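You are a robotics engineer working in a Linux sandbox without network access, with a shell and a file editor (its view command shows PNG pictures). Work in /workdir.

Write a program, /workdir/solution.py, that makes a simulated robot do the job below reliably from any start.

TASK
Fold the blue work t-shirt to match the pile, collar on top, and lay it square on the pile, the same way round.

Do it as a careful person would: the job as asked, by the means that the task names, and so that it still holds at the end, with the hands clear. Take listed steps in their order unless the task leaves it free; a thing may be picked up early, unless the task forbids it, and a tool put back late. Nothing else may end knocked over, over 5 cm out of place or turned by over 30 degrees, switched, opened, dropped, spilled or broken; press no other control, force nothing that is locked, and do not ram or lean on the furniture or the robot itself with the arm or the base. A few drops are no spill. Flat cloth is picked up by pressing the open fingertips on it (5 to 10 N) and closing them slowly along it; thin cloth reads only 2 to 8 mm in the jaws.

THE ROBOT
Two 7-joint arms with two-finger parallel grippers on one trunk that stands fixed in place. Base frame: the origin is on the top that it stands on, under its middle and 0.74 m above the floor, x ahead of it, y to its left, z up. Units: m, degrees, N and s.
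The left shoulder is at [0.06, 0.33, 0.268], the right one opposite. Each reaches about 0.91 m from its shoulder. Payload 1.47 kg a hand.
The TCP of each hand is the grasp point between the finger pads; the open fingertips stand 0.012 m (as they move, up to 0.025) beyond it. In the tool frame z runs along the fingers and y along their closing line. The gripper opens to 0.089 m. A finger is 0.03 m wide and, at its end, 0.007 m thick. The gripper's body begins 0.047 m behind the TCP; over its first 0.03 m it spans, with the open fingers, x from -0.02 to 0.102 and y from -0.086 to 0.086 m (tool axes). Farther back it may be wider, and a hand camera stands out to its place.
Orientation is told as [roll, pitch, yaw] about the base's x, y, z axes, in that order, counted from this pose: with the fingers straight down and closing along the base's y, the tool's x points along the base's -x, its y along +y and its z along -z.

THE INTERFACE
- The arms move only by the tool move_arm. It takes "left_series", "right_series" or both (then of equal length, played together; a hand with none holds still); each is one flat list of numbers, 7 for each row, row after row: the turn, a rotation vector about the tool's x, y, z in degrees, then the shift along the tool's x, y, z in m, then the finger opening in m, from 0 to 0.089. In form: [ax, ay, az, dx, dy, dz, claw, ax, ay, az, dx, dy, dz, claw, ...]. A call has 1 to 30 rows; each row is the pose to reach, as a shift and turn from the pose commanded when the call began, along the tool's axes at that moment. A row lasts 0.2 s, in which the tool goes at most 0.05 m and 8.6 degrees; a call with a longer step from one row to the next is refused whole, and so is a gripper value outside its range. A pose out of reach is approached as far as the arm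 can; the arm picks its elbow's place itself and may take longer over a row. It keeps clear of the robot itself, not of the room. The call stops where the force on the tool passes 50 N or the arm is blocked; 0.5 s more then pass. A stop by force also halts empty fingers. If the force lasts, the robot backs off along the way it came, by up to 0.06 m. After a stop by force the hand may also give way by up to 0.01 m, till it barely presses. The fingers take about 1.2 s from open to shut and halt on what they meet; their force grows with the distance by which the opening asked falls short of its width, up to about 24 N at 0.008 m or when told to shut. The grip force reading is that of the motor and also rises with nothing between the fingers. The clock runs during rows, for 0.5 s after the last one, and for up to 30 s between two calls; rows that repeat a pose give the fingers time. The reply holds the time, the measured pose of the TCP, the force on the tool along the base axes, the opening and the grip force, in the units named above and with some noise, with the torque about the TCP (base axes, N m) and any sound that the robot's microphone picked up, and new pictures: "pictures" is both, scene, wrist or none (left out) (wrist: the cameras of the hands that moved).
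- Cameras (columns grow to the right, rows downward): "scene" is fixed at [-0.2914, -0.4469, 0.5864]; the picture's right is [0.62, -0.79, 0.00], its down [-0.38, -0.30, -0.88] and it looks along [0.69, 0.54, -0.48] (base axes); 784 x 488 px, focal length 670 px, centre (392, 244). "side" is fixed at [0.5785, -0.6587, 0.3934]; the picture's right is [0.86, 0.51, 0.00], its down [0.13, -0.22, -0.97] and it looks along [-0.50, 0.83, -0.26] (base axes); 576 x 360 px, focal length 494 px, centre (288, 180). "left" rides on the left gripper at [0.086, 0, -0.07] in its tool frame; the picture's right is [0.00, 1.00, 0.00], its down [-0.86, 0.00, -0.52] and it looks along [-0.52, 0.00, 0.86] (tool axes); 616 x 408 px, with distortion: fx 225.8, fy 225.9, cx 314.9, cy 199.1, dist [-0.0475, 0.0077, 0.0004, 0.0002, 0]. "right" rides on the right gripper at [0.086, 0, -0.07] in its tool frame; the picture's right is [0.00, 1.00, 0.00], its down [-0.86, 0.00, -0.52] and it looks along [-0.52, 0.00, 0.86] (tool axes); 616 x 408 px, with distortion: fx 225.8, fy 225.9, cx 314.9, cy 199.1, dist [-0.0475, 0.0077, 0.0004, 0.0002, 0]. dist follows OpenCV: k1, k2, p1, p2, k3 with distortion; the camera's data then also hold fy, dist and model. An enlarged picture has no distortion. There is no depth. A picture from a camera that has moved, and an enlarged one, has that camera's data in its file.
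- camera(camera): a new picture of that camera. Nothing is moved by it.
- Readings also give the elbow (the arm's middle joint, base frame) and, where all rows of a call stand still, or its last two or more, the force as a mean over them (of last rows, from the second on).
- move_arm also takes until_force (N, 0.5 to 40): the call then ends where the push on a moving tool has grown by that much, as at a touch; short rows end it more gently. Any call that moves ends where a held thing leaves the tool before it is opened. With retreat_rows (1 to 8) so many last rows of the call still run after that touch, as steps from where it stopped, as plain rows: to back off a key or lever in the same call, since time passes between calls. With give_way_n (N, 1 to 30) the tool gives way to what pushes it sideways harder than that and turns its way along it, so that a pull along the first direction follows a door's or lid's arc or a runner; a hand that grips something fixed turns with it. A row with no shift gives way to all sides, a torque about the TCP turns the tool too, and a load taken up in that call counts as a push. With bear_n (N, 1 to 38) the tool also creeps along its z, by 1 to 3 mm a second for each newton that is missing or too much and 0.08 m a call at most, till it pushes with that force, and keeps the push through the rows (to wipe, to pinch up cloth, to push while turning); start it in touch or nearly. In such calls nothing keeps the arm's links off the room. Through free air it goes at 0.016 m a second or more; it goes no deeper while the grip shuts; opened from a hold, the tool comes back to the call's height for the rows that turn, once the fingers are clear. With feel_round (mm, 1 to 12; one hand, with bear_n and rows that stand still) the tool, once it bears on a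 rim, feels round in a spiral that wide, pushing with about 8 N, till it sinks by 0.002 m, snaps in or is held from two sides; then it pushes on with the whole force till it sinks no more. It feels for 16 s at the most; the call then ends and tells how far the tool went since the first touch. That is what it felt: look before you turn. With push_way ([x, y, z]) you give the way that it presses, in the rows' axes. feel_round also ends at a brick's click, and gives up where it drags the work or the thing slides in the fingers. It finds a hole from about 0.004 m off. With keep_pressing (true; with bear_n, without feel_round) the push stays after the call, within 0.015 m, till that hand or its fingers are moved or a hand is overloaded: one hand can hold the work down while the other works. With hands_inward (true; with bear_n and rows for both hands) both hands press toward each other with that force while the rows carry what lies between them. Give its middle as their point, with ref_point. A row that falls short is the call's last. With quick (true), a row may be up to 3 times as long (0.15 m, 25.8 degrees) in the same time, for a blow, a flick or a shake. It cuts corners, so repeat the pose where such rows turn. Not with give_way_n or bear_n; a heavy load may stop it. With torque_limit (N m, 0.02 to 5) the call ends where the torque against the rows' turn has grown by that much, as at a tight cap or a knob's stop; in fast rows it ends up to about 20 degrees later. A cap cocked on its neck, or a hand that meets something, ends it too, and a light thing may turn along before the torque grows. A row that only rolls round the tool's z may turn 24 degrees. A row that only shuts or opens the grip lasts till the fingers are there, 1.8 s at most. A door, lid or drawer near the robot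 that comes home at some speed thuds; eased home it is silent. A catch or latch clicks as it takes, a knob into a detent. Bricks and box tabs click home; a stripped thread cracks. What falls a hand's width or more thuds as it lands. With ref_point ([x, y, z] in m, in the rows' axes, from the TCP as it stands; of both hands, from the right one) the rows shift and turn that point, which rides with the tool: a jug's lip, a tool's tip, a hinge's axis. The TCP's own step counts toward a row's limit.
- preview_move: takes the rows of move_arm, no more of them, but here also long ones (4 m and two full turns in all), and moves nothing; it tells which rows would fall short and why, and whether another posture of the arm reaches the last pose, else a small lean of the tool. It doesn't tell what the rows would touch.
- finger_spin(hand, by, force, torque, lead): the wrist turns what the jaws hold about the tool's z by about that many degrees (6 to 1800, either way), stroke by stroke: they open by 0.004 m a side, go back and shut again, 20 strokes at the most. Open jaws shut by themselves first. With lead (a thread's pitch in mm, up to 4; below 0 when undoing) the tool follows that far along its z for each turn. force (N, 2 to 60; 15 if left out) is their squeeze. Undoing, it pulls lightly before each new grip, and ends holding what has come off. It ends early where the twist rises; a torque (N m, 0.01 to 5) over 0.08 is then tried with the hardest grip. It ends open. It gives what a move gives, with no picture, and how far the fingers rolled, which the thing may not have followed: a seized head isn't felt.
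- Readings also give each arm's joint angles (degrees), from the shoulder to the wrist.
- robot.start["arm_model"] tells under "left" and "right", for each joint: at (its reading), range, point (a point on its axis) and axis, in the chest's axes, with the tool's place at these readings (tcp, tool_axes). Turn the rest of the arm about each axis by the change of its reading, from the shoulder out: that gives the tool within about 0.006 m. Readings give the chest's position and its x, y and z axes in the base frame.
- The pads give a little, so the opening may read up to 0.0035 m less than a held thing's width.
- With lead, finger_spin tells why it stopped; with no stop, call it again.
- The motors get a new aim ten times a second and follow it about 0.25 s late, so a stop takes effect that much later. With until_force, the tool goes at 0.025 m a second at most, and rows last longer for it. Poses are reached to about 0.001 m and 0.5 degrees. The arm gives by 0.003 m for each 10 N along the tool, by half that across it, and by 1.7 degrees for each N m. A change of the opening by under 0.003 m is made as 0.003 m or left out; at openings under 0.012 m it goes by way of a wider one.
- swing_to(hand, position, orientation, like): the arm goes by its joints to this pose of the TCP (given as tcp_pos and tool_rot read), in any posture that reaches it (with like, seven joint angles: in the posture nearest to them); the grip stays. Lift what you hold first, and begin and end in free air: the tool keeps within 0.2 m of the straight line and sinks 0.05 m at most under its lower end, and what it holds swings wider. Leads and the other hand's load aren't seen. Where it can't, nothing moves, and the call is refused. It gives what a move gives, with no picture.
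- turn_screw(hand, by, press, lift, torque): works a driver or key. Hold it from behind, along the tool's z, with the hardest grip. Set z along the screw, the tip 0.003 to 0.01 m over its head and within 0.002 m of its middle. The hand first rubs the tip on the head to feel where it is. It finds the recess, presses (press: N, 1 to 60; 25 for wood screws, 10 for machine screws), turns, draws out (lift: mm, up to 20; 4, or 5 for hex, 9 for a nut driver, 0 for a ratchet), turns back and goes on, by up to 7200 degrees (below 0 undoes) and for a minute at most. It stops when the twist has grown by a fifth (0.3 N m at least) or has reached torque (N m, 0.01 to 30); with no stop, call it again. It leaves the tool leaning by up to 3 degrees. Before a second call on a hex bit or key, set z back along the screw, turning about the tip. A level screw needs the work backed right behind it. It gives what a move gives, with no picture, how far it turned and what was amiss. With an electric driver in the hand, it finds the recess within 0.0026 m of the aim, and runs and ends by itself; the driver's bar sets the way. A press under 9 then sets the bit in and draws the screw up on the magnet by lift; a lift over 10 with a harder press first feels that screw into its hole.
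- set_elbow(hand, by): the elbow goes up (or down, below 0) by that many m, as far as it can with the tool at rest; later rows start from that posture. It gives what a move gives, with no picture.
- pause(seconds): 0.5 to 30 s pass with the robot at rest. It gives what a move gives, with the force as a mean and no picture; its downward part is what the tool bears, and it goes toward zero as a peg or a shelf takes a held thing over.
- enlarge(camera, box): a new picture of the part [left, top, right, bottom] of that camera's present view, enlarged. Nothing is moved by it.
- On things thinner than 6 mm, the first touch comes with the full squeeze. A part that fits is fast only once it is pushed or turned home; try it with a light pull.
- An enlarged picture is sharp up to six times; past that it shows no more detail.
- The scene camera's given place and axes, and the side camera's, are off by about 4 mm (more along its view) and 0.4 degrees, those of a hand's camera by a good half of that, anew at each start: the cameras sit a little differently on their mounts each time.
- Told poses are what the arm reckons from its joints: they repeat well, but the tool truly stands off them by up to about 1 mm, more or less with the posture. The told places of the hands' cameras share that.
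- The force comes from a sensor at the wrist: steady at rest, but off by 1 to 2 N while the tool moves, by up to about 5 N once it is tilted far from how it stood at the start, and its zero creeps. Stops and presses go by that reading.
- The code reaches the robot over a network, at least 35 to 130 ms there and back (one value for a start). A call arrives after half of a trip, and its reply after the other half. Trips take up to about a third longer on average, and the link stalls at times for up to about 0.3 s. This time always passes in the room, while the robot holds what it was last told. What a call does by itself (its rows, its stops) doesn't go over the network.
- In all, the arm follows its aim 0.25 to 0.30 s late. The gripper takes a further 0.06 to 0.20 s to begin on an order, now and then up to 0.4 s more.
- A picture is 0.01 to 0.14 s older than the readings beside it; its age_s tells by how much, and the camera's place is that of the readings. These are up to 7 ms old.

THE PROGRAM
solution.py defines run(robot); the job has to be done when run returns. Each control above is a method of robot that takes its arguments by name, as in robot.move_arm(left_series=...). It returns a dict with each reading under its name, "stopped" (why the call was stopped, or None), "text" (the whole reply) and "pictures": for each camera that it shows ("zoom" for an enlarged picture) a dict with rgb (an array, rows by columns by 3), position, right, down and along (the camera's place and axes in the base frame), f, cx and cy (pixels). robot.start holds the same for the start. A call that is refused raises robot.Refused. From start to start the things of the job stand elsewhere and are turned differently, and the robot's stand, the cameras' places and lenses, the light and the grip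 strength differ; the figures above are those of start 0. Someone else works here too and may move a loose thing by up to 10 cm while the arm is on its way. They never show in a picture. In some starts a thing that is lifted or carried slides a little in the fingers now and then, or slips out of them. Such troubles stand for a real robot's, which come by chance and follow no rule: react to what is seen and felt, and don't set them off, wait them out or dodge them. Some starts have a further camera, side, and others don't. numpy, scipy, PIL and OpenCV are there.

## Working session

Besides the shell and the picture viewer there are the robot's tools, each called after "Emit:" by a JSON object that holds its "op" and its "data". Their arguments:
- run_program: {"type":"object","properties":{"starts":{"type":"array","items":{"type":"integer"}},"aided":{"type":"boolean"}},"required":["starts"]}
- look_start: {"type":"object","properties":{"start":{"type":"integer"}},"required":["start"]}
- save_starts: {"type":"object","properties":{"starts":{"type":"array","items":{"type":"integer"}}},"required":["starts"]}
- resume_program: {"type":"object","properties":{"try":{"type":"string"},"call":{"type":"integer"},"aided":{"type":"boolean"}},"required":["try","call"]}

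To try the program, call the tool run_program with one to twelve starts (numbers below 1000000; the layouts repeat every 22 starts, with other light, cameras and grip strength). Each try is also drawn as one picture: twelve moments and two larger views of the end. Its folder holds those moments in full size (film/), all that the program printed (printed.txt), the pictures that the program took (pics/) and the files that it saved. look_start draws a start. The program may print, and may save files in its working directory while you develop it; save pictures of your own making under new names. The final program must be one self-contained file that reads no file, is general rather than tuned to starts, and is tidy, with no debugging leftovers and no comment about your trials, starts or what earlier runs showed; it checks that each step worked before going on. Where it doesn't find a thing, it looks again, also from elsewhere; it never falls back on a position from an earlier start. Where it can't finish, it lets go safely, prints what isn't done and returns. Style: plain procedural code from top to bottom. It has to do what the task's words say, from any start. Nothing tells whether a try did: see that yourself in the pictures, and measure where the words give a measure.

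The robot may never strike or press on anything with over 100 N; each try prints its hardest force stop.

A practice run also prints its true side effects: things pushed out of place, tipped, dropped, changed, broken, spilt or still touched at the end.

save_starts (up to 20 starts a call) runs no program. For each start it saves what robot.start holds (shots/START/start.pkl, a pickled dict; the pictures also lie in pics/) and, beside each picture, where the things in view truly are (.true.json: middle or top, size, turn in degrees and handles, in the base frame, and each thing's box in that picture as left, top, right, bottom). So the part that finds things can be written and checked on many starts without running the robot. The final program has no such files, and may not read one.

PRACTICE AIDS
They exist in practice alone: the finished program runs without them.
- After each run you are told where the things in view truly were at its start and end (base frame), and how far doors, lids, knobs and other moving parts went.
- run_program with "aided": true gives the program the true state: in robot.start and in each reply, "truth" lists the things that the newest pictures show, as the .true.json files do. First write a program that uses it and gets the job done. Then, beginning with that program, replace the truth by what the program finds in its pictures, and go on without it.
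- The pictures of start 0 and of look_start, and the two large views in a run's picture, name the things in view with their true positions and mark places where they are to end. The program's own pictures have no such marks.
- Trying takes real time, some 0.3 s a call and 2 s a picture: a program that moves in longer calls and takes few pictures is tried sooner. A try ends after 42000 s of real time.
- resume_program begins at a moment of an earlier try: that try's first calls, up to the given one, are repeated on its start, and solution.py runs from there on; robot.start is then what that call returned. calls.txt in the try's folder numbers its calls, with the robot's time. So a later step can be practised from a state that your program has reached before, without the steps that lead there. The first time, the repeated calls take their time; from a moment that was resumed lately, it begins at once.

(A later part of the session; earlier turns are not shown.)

View /workdir/view/a.jpg

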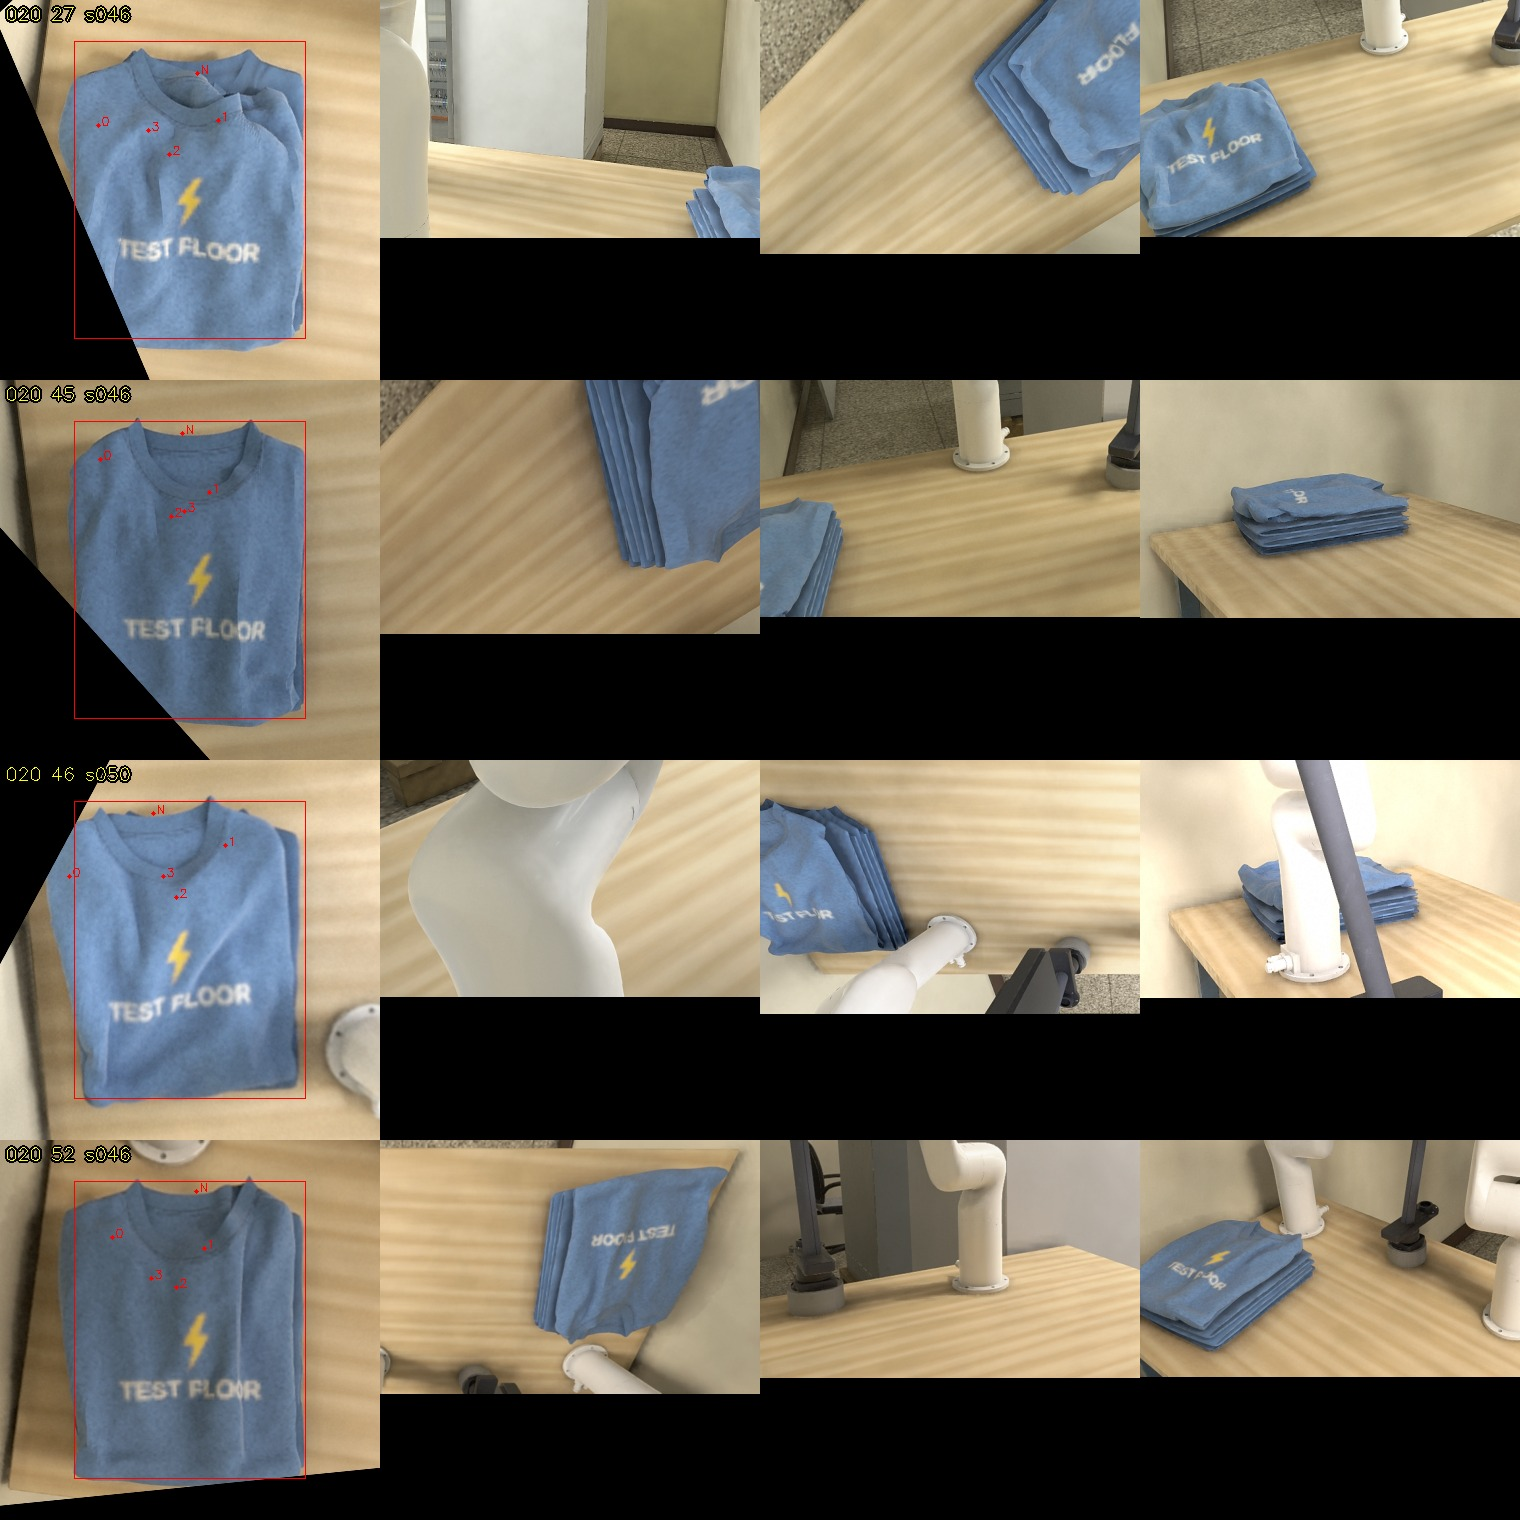

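```bash
cd /workdir && wc -l src/*.py && cat src/a_head.py src/b_plan.py
```

```text
   82 src/a_head.py
  179 src/b_plan.py
  124 src/c_move.py
  166 src/d_see.py
  194 src/e_route.py
  211 src/f_steps.py
  956 total
"""Fold the t-shirt like those on the pile and lay it on top of them.

The shirt is handled four times, each time with both hands:
1. It is hung from its sleeves and laid down so that the hem lies open.
2. It is hung from the hem and laid down front up, with the shoulders flat.
3. It is hung from one side fold and laid down over the other: a strip as wide as the pile.
4. The strip is hung from its middle, which halves it, and is laid on the pile, collar first.

Places are in the base frame, in m and degrees. Pairs are in the order left hand, right hand.
"""
import itertools
import re

import cv2
import numpy as np
from scipy import ndimage, sparse
from scipy.linalg import block_diag
from scipy.spatial.transform import Rotation, Slerp

HANDS = ("left", "right")
WIDE_OPEN = 0.089
FINGERTIP = 0.0246

SHIRT_LENGTH = 0.685
SHIRT_WIDTH = 0.48
FOLDED = np.array([0.35, 0.275])
PILE_HEIGHT = 0.06
TABLE = np.array([1.2, 0.7])

# Maps of the workplace, as seen from above, have a value for each of these places.
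CELL = 0.002
GRID = np.stack(np.meshgrid(np.arange(-0.5, 1.1, CELL), np.arange(-1.0, 1.0, CELL), indexing="ij"), -1)

# What the program knows: the robot, its last reply, its arms, the table and the pile.
KNOWN = {}


class Setback(Exception):
    """A step did not work."""


# ---------------------------------------------------------------- plane geometry

def heading(angle):
    return np.stack([np.cos(np.radians(angle)), np.sin(np.radians(angle))], -1)


def bearing(vector):
    return np.degrees(np.arctan2(vector[..., 1], vector[..., 0]))


def wrapped(angle):
    return (angle + 180) % 360 - 180


def from_frame(frame, points):
    """Table places of points given as (ahead, leftward) in a frame (x, y, angle)."""
    frame, points = np.asarray(frame, float), np.asarray(points, float)
    return (frame[..., :2] + points[..., :1] * heading(frame[..., 2])
            + points[..., 1:2] * heading(frame[..., 2] + 90))


def to_frame(frame, points):
    return (np.asarray(points)[..., :2] - frame[:2]) @ heading(frame[2] + np.array([0, 90])).T


def mirrored(points):
    return np.array([(ahead, sign * aside) for ahead, aside in points for sign in (1, -1)])


def outside(frame, size, points):
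    """How far points lie outside a rectangle about a frame; below zero inside it."""
    over = np.abs(to_frame(frame, points)) - size / 2
    return np.linalg.norm(np.maximum(over, 0), axis=-1) + np.minimum(over.max(-1), 0)


def looked_up(values, points):
    """The values of a map at some points."""
    cells = (points[..., :2] - GRID[0, 0]) / CELL
    return ndimage.map_coordinates(values, np.moveaxis(cells, -1, 0), order=1, mode="nearest")


# ---------------------------------------------------------------- planning for the arms

# The robot as balls. Those of the left arm: the joint they ride on, their place from it
# with all joints at zero, and their radius. The right arm is its mirror image.
ARM_BALLS = np.array([
    [0, .005, .012, 0, .057], [1, 0, -.07, 0, .064], [1, .005, -.07, .1, .064], [1, 0, 0, .11, .053],
    [1, 0, 0, .19, .05], [2, .047, -.028, 0, .055], [3, 0, .072, -.005, .056], [3, -.071, .062, .076, .057],
    [3, -.08, 0, .08, .055], [3, -.075, 0, .15, .051], [4, 0, .01, -.13, .042], [4, 0, .053, -.07, .036],
    [4, 0, .048, 0, .047], [5, 0, -.013, 0, .047], [5, -.076, 0, -.005, .045], [5, -.076, 0, .06, .045],
    [6, 0, 0, .035, .05], [6, 0, .035, .087, .03], [6, 0, -.035, .087, .03], [6, -.05, 0, .03, .015],
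    [6, -.088, 0, .075, .022], [6, 0, 0, .14, .02]])
RIDES_ON, RADII = ARM_BALLS[:, 0].astype(int), ARM_BALLS[:, 4]
STAND_BALLS = np.array([[.06, y, z, .062] for y in (.33, -.33) for z in (.03, .1, .17)]
                       + [[0, 0, .04, .055], [.05, 0, .1, .04], [-.05, 0, .1, .055]]
                       + [[.018 - .24 * z, 0, z, .027] for z in np.arange(.16, .85, .05)]
                       + [[-.18, y, .85, .05] for y in (.045, -.045)])

# How firmly an aim holds a hand to its place, to level fingertips, to its twist, to its lean
# and to its distance from the other hand.
EXACT = (300, 60, 60, 60, 0)
PINCHING = (500, 60, 30, 3, 0)
PLUCKING = (300, 60, 1.5, 3, 0)
LAYING = (200, 3, 6, 1, 500)
CARRYING = (50, 1, 3.5, 0.7, 500)
LEAVING = (30, 1, 2, 0.7, 0)


def aim(tip, facing, firmness, lean=0.0):
    """A hand's aim: its fingertips' place, the bearing of its camera side and its lean that way."""
    return np.array([*tip, facing, lean, *firmness], float)


def aimed_axes(aims):
    turns = np.stack([aims[..., 3], -aims[..., 4]], -1).reshape(-1, 2)
    axes = Rotation.from_euler("ZY", turns, degrees=True).as_matrix() * [1, -1, -1]
    return axes.reshape(aims.shape[:-1] + (3, 3))


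def arm_chain(side, angles):
    """Joint places, the links' turns, fingertip and tool axes of one arm for rows of joint angles."""
    model = KNOWN["arms"][side]
    turn, shift = np.tile(np.eye(3), (len(angles), 1, 1)), KNOWN["chest"]
    places, turns = [], []
    for axis, point, change in zip(model["axis"], model["point"], (angles - model["at"]).T):
        places.append(turn @ point + shift)
        turn = turn @ Rotation.from_rotvec(np.outer(change, axis), degrees=True).as_matrix()
        turns.append(turn)
        shift = places[-1] - turn @ point
    tool = turn @ model["tool_axes"].T
    return np.stack(places, 1), np.stack(turns, 1), turn @ model["tcp"] + shift + FINGERTIP * tool[:, :, 2], tool


def overlap(balls, radii, others, other_radii):
    """How deep each ball lies in the others."""
    squares = ((balls ** 2).sum(-1)[..., None] + (others ** 2).sum(-1)[..., None, :]
               - 2 * balls @ np.swapaxes(others, -1, -2))
    depths = np.maximum(radii[:, None] + other_radii + 0.018 - np.sqrt(np.abs(squares)), 0)
    return np.sqrt(np.einsum("...i,...i", depths, depths))


def faults(postures, aims):
    """All that is amiss with each posture of both arms: missed aims, joint limits and lack of room.

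    Held cloth hangs from a place a little behind the tips of leaning fingers, at their upper edge.
    """
    wanted = aimed_axes(aims)
    terms, both, tips = [], [], []
    for side in (0, 1):
        angles, firmness = postures[:, side], aims[:, side, 5:]
        places, turns, tip, tool = arm_chain(side, angles)
        tip += (firmness[:, 4:] > 0) * np.c_[-0.018 * tool[:, :2, 2], 0.011 * tool[:, 2, 0] ** 2]
        askew = tool - wanted[:, side]
        terms += [firmness[:, :1] * (tip - aims[:, side, :3]), firmness[:, 1:2] * askew[:, 2:, 1],
                  firmness[:, 2:3] * askew[:, :2, 1], firmness[:, 3:4] * askew[:, :, 2]]
        low, high = KNOWN["arms"][side]["range"].T + [[8, 8, 8, 38, 8, 8, 8], [-8] * 7]
        terms += [0.5 * (angles - np.clip(angles, low, high)), 0.004 * angles[:, [2, 4]]]
        balls = places[:, RIDES_ON] + np.einsum("nbij,bj->nbi", turns[:, RIDES_ON], KNOWN["arms"][side]["balls"])
        off_pile = np.hypot(np.maximum(outside(KNOWN["pile"], FOLDED + 0.03, balls), 0),
                            np.maximum(balls[..., 2] - PILE_HEIGHT, 0))
        terms += [100 * np.maximum(RADII + 0.015 - np.minimum(balls[..., 2], off_pile), 0),
                  170 * np.maximum(RADII[4:] + 0.02 - looked_up(KNOWN["space"], balls[:, 4:]), 0),
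                  150 * overlap(balls[:, 4:], RADII[4:], STAND_BALLS[:, :3], STAND_BALLS[:, 3]),
                  150 * overlap(balls[:, 11:], RADII[11:], balls[:, :5], RADII[:5])]
        both.append(balls)
        tips.append(tip)
    stretch = np.linalg.norm(tips[0] - tips[1], axis=1) - np.linalg.norm(aims[:, 0, :3] - aims[:, 1, :3], axis=1)
    terms.append((aims[:, :, 9].min(1) * stretch)[:, None])
    return np.concatenate(terms + [150 * overlap(both[0], RADII, both[1], RADII)], 1)


def step_weights(postures, stiffness):
    """The cost of the steps between postures, as a quadratic form.

    Rows move an arm by the least change of its joints, so a step that swings the elbow about a
    resting tool cannot be had and weighs heavily.
    """
    count = len(postures) - 1
    blocks = np.zeros((count, 2, 7, count, 2, 7))
    for side in (0, 1):
        places, turns, tip, _ = arm_chain(side, (postures[1:, side] + postures[:-1, side]) / 2)
        axes = np.einsum("nkij,kj->nki", turns, KNOWN["arms"][side]["axis"])
        effects = np.concatenate([np.cross(axes, tip[:, None] - places), axes], 2)
        for step, idle in enumerate(np.linalg.svd(effects)[0][:, :, 6]):
            blocks[step, side, :, step, side] = stiffness * (np.eye(7) + 150 * np.outer(idle, idle))
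    steps = np.kron(np.diff(np.eye(count + 1), axis=0), np.eye(14))
    return steps.T @ blocks.reshape(14 * count, -1) @ steps


def halved(run):
    """A run of aims or postures with a further one in the middle of each step."""
    return np.insert(run, range(1, len(run)), (run[1:] + run[:-1]) / 2, 0)


def solve(aims, postures, rounds=25, movable=True, stiffness=4e-4):
    """Improve a run of postures toward a run of aims by damped least squares; gives cost and postures.

    Halfway between two postures only the room counts.
    """
    def cost_of(run):
        return (faults(halved(run), aims) ** 2).sum() + run.ravel() @ weights @ run.ravel()

    count, damping = len(aims), 0.03
    aims = np.insert(aims, range(1, count), 0, 0)
    halving = sparse.kron(halved(np.eye(count)), sparse.eye(14), "csr")
    free = np.repeat(np.broadcast_to(movable, (count, 2)), 7)
    nudges = 0.01 * np.eye(15)[:, 1:].reshape(15, 2, 7)
    for _ in range(rounds):
        weights = step_weights(postures, stiffness)
        nudged = (halved(postures)[:, None] + nudges).reshape(-1, 2, 7)
        terms = faults(nudged, np.repeat(aims, 15, 0)).reshape(len(aims), 15, -1)
        slopes = (terms[:, 1:] - terms[:, :1]) / 0.01
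        gradient = halving.T @ (slopes @ terms[:, 0, :, None]).ravel() + weights @ postures.ravel()
        curvature = halving.T @ block_diag(*(slopes @ slopes.transpose(0, 2, 1))) @ halving + weights
        curvature = curvature[np.ix_(free, free)]
        cost = cost_of(postures)
        while damping < 1e3:
            better = postures.copy()
            better.ravel()[free] -= np.linalg.solve(curvature + damping * np.eye(free.sum()), gradient[free])
            if cost_of(better) < cost:
                postures, damping = better, damping / 3
                break
            damping *= 5
        else:
            break
    return cost_of(postures), postures


def first_guess(aims, swivels=(0, 0)):
    """Postures near the aims, with each elbow straight above its arm or swivelled outward by an angle."""
    bends = np.array(list(itertools.product(range(-100, 100, 8), range(36, 174, 8), range(-10, 170, 8))))
    samples = np.zeros((len(bends), 7))
    samples[:, [1, 3, 5]] = bends
    postures = np.zeros((len(aims), 2, 7))
    for side in (0, 1):
        places, _, tip, tool = arm_chain(side, samples)
        way = aims[:, side, :2] - places[0, 0, :2]
        misses = np.hypot(tip[:, 0] - places[0, 0, 0] - np.linalg.norm(way, axis=1)[:, None], tip[:, 2] - aims[:, side, 2:3])
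        misses += np.maximum(0.15 - np.hypot(places[:, 4, 0] - places[0, 0, 0], np.maximum(places[:, 4, 2] - 0.3, 0)), 0)
        postures[:, side] = samples[np.argmin(12 * misses + np.abs(tool[:, 0, 2] - 0.15) + tool[:, 2, 2], 1)]
        sense = KNOWN["arms"][side]["axis"][0, 2]
        postures[:, side, 0] = sense * bearing(way)
        postures[:, side, 6] = np.clip(sense * np.unwrap(wrapped(bearing(way) - aims[:, side, 3]), period=360), -165, 165)
        if swivels[side]:
            places = arm_chain(side, postures[:, side])[0]
            line = places[:, 4] - places[:, 0]
            swivel = sense * swivels[side] * line / np.linalg.norm(line, axis=1)[:, None]
            upper_arm = Rotation.from_euler("ZYZ", postures[:, side, :3] * [sense, 1, 1], degrees=True)
            angles = (Rotation.from_rotvec(swivel, degrees=True) * upper_arm).as_euler("ZYZ", degrees=True)
            postures[:, side, :3] = (angles * [sense, -1, sense] + [270, 180, 90]) % 360 - [90, 180, 270]
            postures[:, side, 4] = -swivels[side]
    return postures


def crowding(run):
    """The worst lack of room anywhere along a run of postures."""
    run = halved(halved(run))
    return (faults(run, np.zeros((len(run), 2, 10))) ** 2).sum(1).max()
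```

```bash
cd /workdir && cat src/c_move.py src/d_see.py
```

```text
# ---------------------------------------------------------------- moving

def call(control, **arguments):
    """Use a control of the robot and keep its readings."""
    reply = getattr(KNOWN["robot"], control)(**arguments)
    if "left_tcp_pos" in reply:
        KNOWN["reply"] = reply
    return reply


def readings(name):
    return np.array([KNOWN["reply"][f"{hand}_{name}"] for hand in HANDS], float)


def pose_now(side):
    """The TCP and the tool's axes as last read."""
    return (readings("tcp_pos")[side],
            Rotation.from_euler("xyz", readings("tool_rot")[side], degrees=True).as_matrix() * [-1, 1, -1])


def rows_through(postures, sides, pace, turn):
    """The series that lead the hands through the poses of a run of postures, in rows of that size at most."""
    shifts, turns = [], []
    for side in sides:
        place, axes = pose_now(side)
        _, _, tips, tools = arm_chain(side, postures[:, side])
        shifts.append(np.r_[[np.zeros(3)], (tips - FINGERTIP * tools[:, :, 2] - place) @ axes])
        turns.append(Rotation.from_matrix(np.r_[[np.eye(3)], axes.T @ tools]))
    sizes = [np.linalg.norm(np.diff(shift, axis=0), axis=1) / pace for shift in shifts]
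    sizes += [np.degrees((each[:-1].inv() * each[1:]).magnitude()) / turn for each in turns]
    marks = np.r_[0, np.cumsum(np.max(sizes, 0) // 1 + 1)]
    rows = np.arange(1, marks[-1] + 1)
    return {f"{HANDS[side]}_series": np.column_stack(
        [Slerp(marks, each)(rows).as_rotvec(degrees=True), *[np.interp(rows, marks, axis) for axis in shift.T],
         np.full(len(rows), KNOWN["jaws"][side])]).ravel().tolist() for side, shift, each in zip(sides, shifts, turns)}


def follow(postures, sides=(0, 1), pace=0.04):
    """Move the hands through a run of postures, in as few calls as will do."""
    while len(postures):
        for count in range(len(postures), 0, -1):
            series = rows_through(postures[:count], sides, pace, 8.2)
            if all(len(rows) <= 30 * 7 for rows in series.values()):
                break
        stopped = call("move_arm", **series)["stopped"]
        if stopped:
            raise Setback(f"a move was stopped: {stopped}")
        postures = postures[count:]


def shortfall(postures, sides):
    """By how much the robot says it would miss the poses of a run of postures."""
    text = call("preview_move", **rows_through(postures, sides, np.inf, np.inf))["text"]
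    return max(map(float, re.findall(r"short by (\d+\.?\d*) m", text)), default=0.0)


def set_jaws(openings, sides=(0, 1), **options):
    """Run the jaws through some openings while the hands stand still."""
    rows = [number for opening in openings for number in (0, 0, 0, 0, 0, 0, float(opening))]
    KNOWN["jaws"][list(sides)] = openings[-1]
    call("move_arm", **{f"{HANDS[side]}_series": rows for side in sides}, **options)


def swing(side, angles):
    _, _, tip, tool = arm_chain(side, angles[None])
    turn = Rotation.from_matrix(tool[0] * [-1, 1, -1]).as_euler("xyz", degrees=True)
    stopped = call("swing_to", hand=HANDS[side], position=(tip[0] - FINGERTIP * tool[0, :, 2]).tolist(),
                   orientation=turn.tolist(), like=angles.tolist())["stopped"]
    if stopped:
        raise Setback(f"a swing was stopped: {stopped}")


def rest_aims(lean=5.0):
    return np.array([aim((0.365 + 0.003 * lean, y, 0.525), 0, EXACT, lean) for y in (0.24, -0.24)])


def posture_for(aims):
    aims = np.array([aims, aims])
    return solve(aims, first_guess(aims))[1][0]


def way_from(posture, aims, steps=12):
    """A run of postures by which rows lead from a posture to the hands' aims, round whatever is in the way."""
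    wanted = np.zeros((steps + 1,) + aims.shape)
    wanted[-1] = aims
    straight = np.linspace(posture, posture_for(aims), steps + 1)
    return solve(wanted, straight, 30, np.arange(steps + 1)[:, None] > 0, 2e-3)[1]


def go_to(aims):
    follow(way_from(readings("joint angles"), aims)[1:])


def rest():
    """Put both hands, open, where their cameras overlook the table."""
    KNOWN["jaws"][:] = WIDE_OPEN
    go_to(rest_aims())


def set_out(posture):
    """Go from rest to a posture; the elbows are first swung to suit it."""
    run = way_from(posture, rest_aims())[::-1]
    for side in (0, 1):
        if np.abs(readings("joint angles") - run[0])[side].max() > 8:
            swing(side, run[0, side])
    follow(run[1:])


def hand_pictures(sides=(0, 1)):
    return [call("camera", camera=HANDS[side])["pictures"][HANDS[side]] for side in sides]


def pinch(opening, sides=(0, 1), force=6.0):
    """Press the open fingertips on the cloth and shut them slowly along it."""
    closing = np.linspace(opening, 0, int(opening / 0.014) + 2)
    set_jaws([opening, opening, *closing], sides, bear_n=force)


def check_grip(least, sides=(0, 1)):
    for side in sides:
        if readings("gripper_width")[side] < least:
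            raise Setback(f"the {HANDS[side]} hand does not hold the cloth")


# ---------------------------------------------------------------- seeing

BLUE = 0.15


def seen_at(picture, values, places, height):
    """Values over a hand's picture, read at places of that height; NaN out of view and behind the open jaws."""
    rays = np.concatenate([places, np.full(places.shape[:-1] + (1,), height)], -1) - picture["position"]
    depth = np.maximum(rays @ picture["along"], 1e-3)
    x, y = np.clip(rays @ picture["right"] / depth, -2.5, 2.5), np.clip(rays @ picture["down"] / depth, -1.5, 1.5)
    hidden = (y > 0.74) | ((y > 0.16) & (np.abs(x) > 0.3) & (np.abs(x) < 0.55 + 1.4 * y))
    k1, k2, p1, p2, k3 = picture.get("dist", [0] * 5)
    square = x * x + y * y
    scale = 1 + square * (k1 + square * (k2 + square * k3))
    column = picture["cx"] + picture["f"] * (x * scale + 2 * p1 * x * y + p2 * (square + 2 * x * x))
    row = picture["cy"] + picture.get("fy", picture["f"]) * (y * scale + p1 * (square + 2 * y * y) + 2 * p2 * x * y)
    read = ndimage.map_coordinates(values, [row - 0.5, column - 0.5], order=1, cval=np.nan)
    return np.where(hidden, np.nan, read)


def blueness(picture, places, height):
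    red, _, blue = np.moveaxis(picture["rgb"].astype(float), 2, 0)
    return seen_at(picture, (blue - red) / (blue + red + 20), places, height)


def blend(pictures, layers, places):
    """One map from a map per picture, each counting most straight under its camera; zero where none sees."""
    weights = np.array([np.isfinite(layer) / (0.05 + ((places - picture["position"][:2]) ** 2).sum(-1)) ** 3
                        for picture, layer in zip(pictures, layers)])
    return (weights * np.nan_to_num(layers)).sum(0) / np.maximum(weights.sum(0), 1e-9)


def blue_map(pictures, places, height):
    return blend(pictures, [blueness(picture, places, height) for picture in pictures], places)


def depth_in(area):
    """How far each cell lies inside an area; below zero outside it."""
    return (ndimage.distance_transform_edt(area) - ndimage.distance_transform_edt(~area)) * CELL


def best_rectangle(scores, size):
    """The frame of the rectangle of that size that gathers the most of a map over the grid, and its mean."""
    def best_at(angle):
        frame = np.array([0.3, 0.0, angle])
        cells = np.float32((from_frame(frame, patch) - GRID[0, 0]) / CELL)
        means = cv2.blur(cv2.remap(smooth, cells[..., 1], cells[..., 0], cv2.INTER_LINEAR), window,
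                         borderType=cv2.BORDER_CONSTANT)
        return means.max(), *from_frame(frame, patch[means >= means.max() - 1e-4].mean(0)), angle

    step = 0.005
    smooth = cv2.GaussianBlur(np.float32(scores), (0, 0), 1.5)
    patch = np.stack(np.meshgrid(*[np.arange(-1.1, 1.1, step)] * 2, indexing="ij"), -1)
    window = tuple(int(side / step) // 2 * 2 + 1 for side in size[::-1])
    rough = max(best_at(angle) for angle in range(0, 180, 2))[3]
    mean, *frame = max(best_at(angle) for angle in rough + np.arange(-2, 2.1, 0.5))
    return np.array(frame), mean


def find_table(pictures):
    """The table is the rectangle across whose edges the warm colour of the wood falls off most."""
    slopes = []
    for picture in pictures:
        tint = blueness(picture, GRID, 0.0)
        slope = np.gradient(ndimage.gaussian_filter(np.where(tint > BLUE, np.nan, tint), 2), CELL)
        slopes.append(slope / np.hypot(np.hypot(*slope), 3.0))
    outflow = sum(np.gradient(blend(pictures, [slope[axis] for slope in slopes], GRID), CELL, axis=axis)
                  for axis in (0, 1))
    frame, mean = best_rectangle(outflow, TABLE)
    return frame, mean * TABLE.prod() / (2 * TABLE.sum())


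def find_space(pictures):
    """How far each cell lies inside the space for the arms: the table, the robot's place and where grainy floor shows."""
    table = outside(KNOWN["table"], TABLE, GRID)
    clear = table < 0.02
    for picture in pictures:
        light = np.log(picture["rgb"].sum(-1) + 30.0)
        grain = ndimage.median_filter(np.abs(ndimage.gaussian_laplace(light, 1.2))[::2, ::2], 7)
        grain = seen_at(picture, cv2.resize(grain, light.shape[::-1]), GRID, 0.0)
        clear |= grain > 1.25 * np.nanmedian(grain[table < 0])
    clear = ndimage.gaussian_filter(clear * 1.0, 0.015 / CELL) > 0.5
    own = np.all(np.abs(GRID) < (0.22, 0.48), -1)
    free = (table < 0) | own | (depth_in(clear) > 0.075)
    return ndimage.gaussian_filter(depth_in(free), 3)


def find_pile(pictures):
    """The pile is the blue rectangle; its frame points to the collar, away from the lettering."""
    tint = blue_map(pictures, GRID, PILE_HEIGHT - 0.01)
    frame, filled = best_rectangle(ndimage.binary_fill_holes(tint > BLUE), FOLDED)
    inner = outside(frame, FOLDED, GRID) < -0.045
    printed = inner & (tint < 0.7 * np.median(tint[inner]))
    if printed.sum() < 50:
        return frame, 0.0
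    if to_frame(frame, GRID[printed])[:, 0].mean() > 0:
        frame[2] = wrapped(frame[2] + 180)
    return frame, filled


def find_shirt(pictures, height):
    """The cells that the shirt covers: the largest blue patch on the table beside the pile."""
    tint = blue_map(pictures, GRID, height)
    tint[(outside(KNOWN["table"], TABLE, GRID) > 0.04) | (outside(KNOWN["pile"], FOLDED, GRID) < 0.025)] = 0
    patches, count = ndimage.label(ndimage.binary_opening(tint > BLUE, iterations=2))
    areas = np.bincount(patches.ravel())[1:] * CELL ** 2
    if not count or areas.max() < 0.02:
        raise Setback("the shirt is not to be seen on the table")
    return ndimage.binary_fill_holes(patches == 1 + areas.argmax())


def farthest(cloth, angle):
    """The point of the shirt that lies farthest toward a bearing."""
    points = GRID[cloth]
    reach = points @ heading(angle)
    return points[reach > reach.max() - CELL].mean(0)


def far_ends(cloth, bearings):
    """Places just inside the two ends of the shirt, along that one of some bearings in which it is longest."""
    points = GRID[cloth]
    angle = max(bearings, key=lambda angle: np.ptp(points @ heading(angle)))
    ends = [farthest(cloth, angle), farthest(cloth, angle + 180)]
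    return np.array([points[np.linalg.norm(points - end, axis=1) < 0.048].mean(0) for end in ends])


def hem_corners(cloth, angle):
    """The corners of a hem that lies toward a bearing: the one to the left of that way, then the other."""
    return np.array([farthest(cloth, angle + 32), farthest(cloth, angle - 32)])


def find_neck(cloth, angle):
    """The frame between the tips of a collar that lies toward a bearing, and how far the outline there is off its shape."""
    shape = mirrored([(-0.017, 0.02), (-0.011, 0.05), (-0.001, 0.074), (-0.013, 0.095), (-0.023, 0.12), (-0.036, 0.15)])
    middle = GRID[cloth].mean(0)
    tries = np.mgrid[-0.04:0.02:0.002, -0.1:0.1:0.002, -24:25:2].reshape(3, -1).T
    tries[:, 0] += (farthest(cloth, angle) - middle) @ heading(angle)
    frames = np.c_[from_frame((*middle, angle), tries), angle + tries[:, 2]]
    misfits = np.abs(looked_up(depth_in(cloth), from_frame(frames[:, None], shape))).mean(1)
    return frames[misfits.argmin()], misfits.min()


def edge_along(cloth, start, angle):
    """Where the shirt ends, going from a place on it toward a bearing."""
    ray = start + np.arange(0, 0.5, 0.001)[:, None] * heading(angle)
    return ray[np.argmax(looked_up(cloth * 1.0, ray) < 0.5)]


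def find_print(pictures, area, height):
    """The frame of the chest print within an area: the middle of its lettering, pointing to the yellow emblem."""
    tint = blue_map(pictures, GRID[area], height)
    places, pale = GRID[area][tint < 0.72 * np.median(tint)], tint[tint < 0.72 * np.median(tint)]
    if len(places) < 200 or pale.min() > -0.05:
        return None
    emblem = np.median(places[pale < pale.min() / 2], 0)
    letters = places[np.linalg.norm(places - emblem, axis=1) > 0.045]
    counts = [(np.sum(np.abs((letters - emblem) @ heading(angle) + 0.058) < 0.014), angle) for angle in range(360)]
    letters = letters[np.abs((letters - emblem) @ heading(max(counts)[1]) + 0.058) < 0.02]
    if len(letters) < 100:
        return None
    across = np.linalg.svd(letters - letters.mean(0), full_matrices=False)[2][1]
    frame = np.array([*letters.mean(0), bearing(across * np.sign(across @ (emblem - letters.mean(0))))])
    frame[:2] = from_frame(frame, (0, np.percentile(to_frame(frame, letters)[:, 1], [2, 98]).mean()))
    return frame
```

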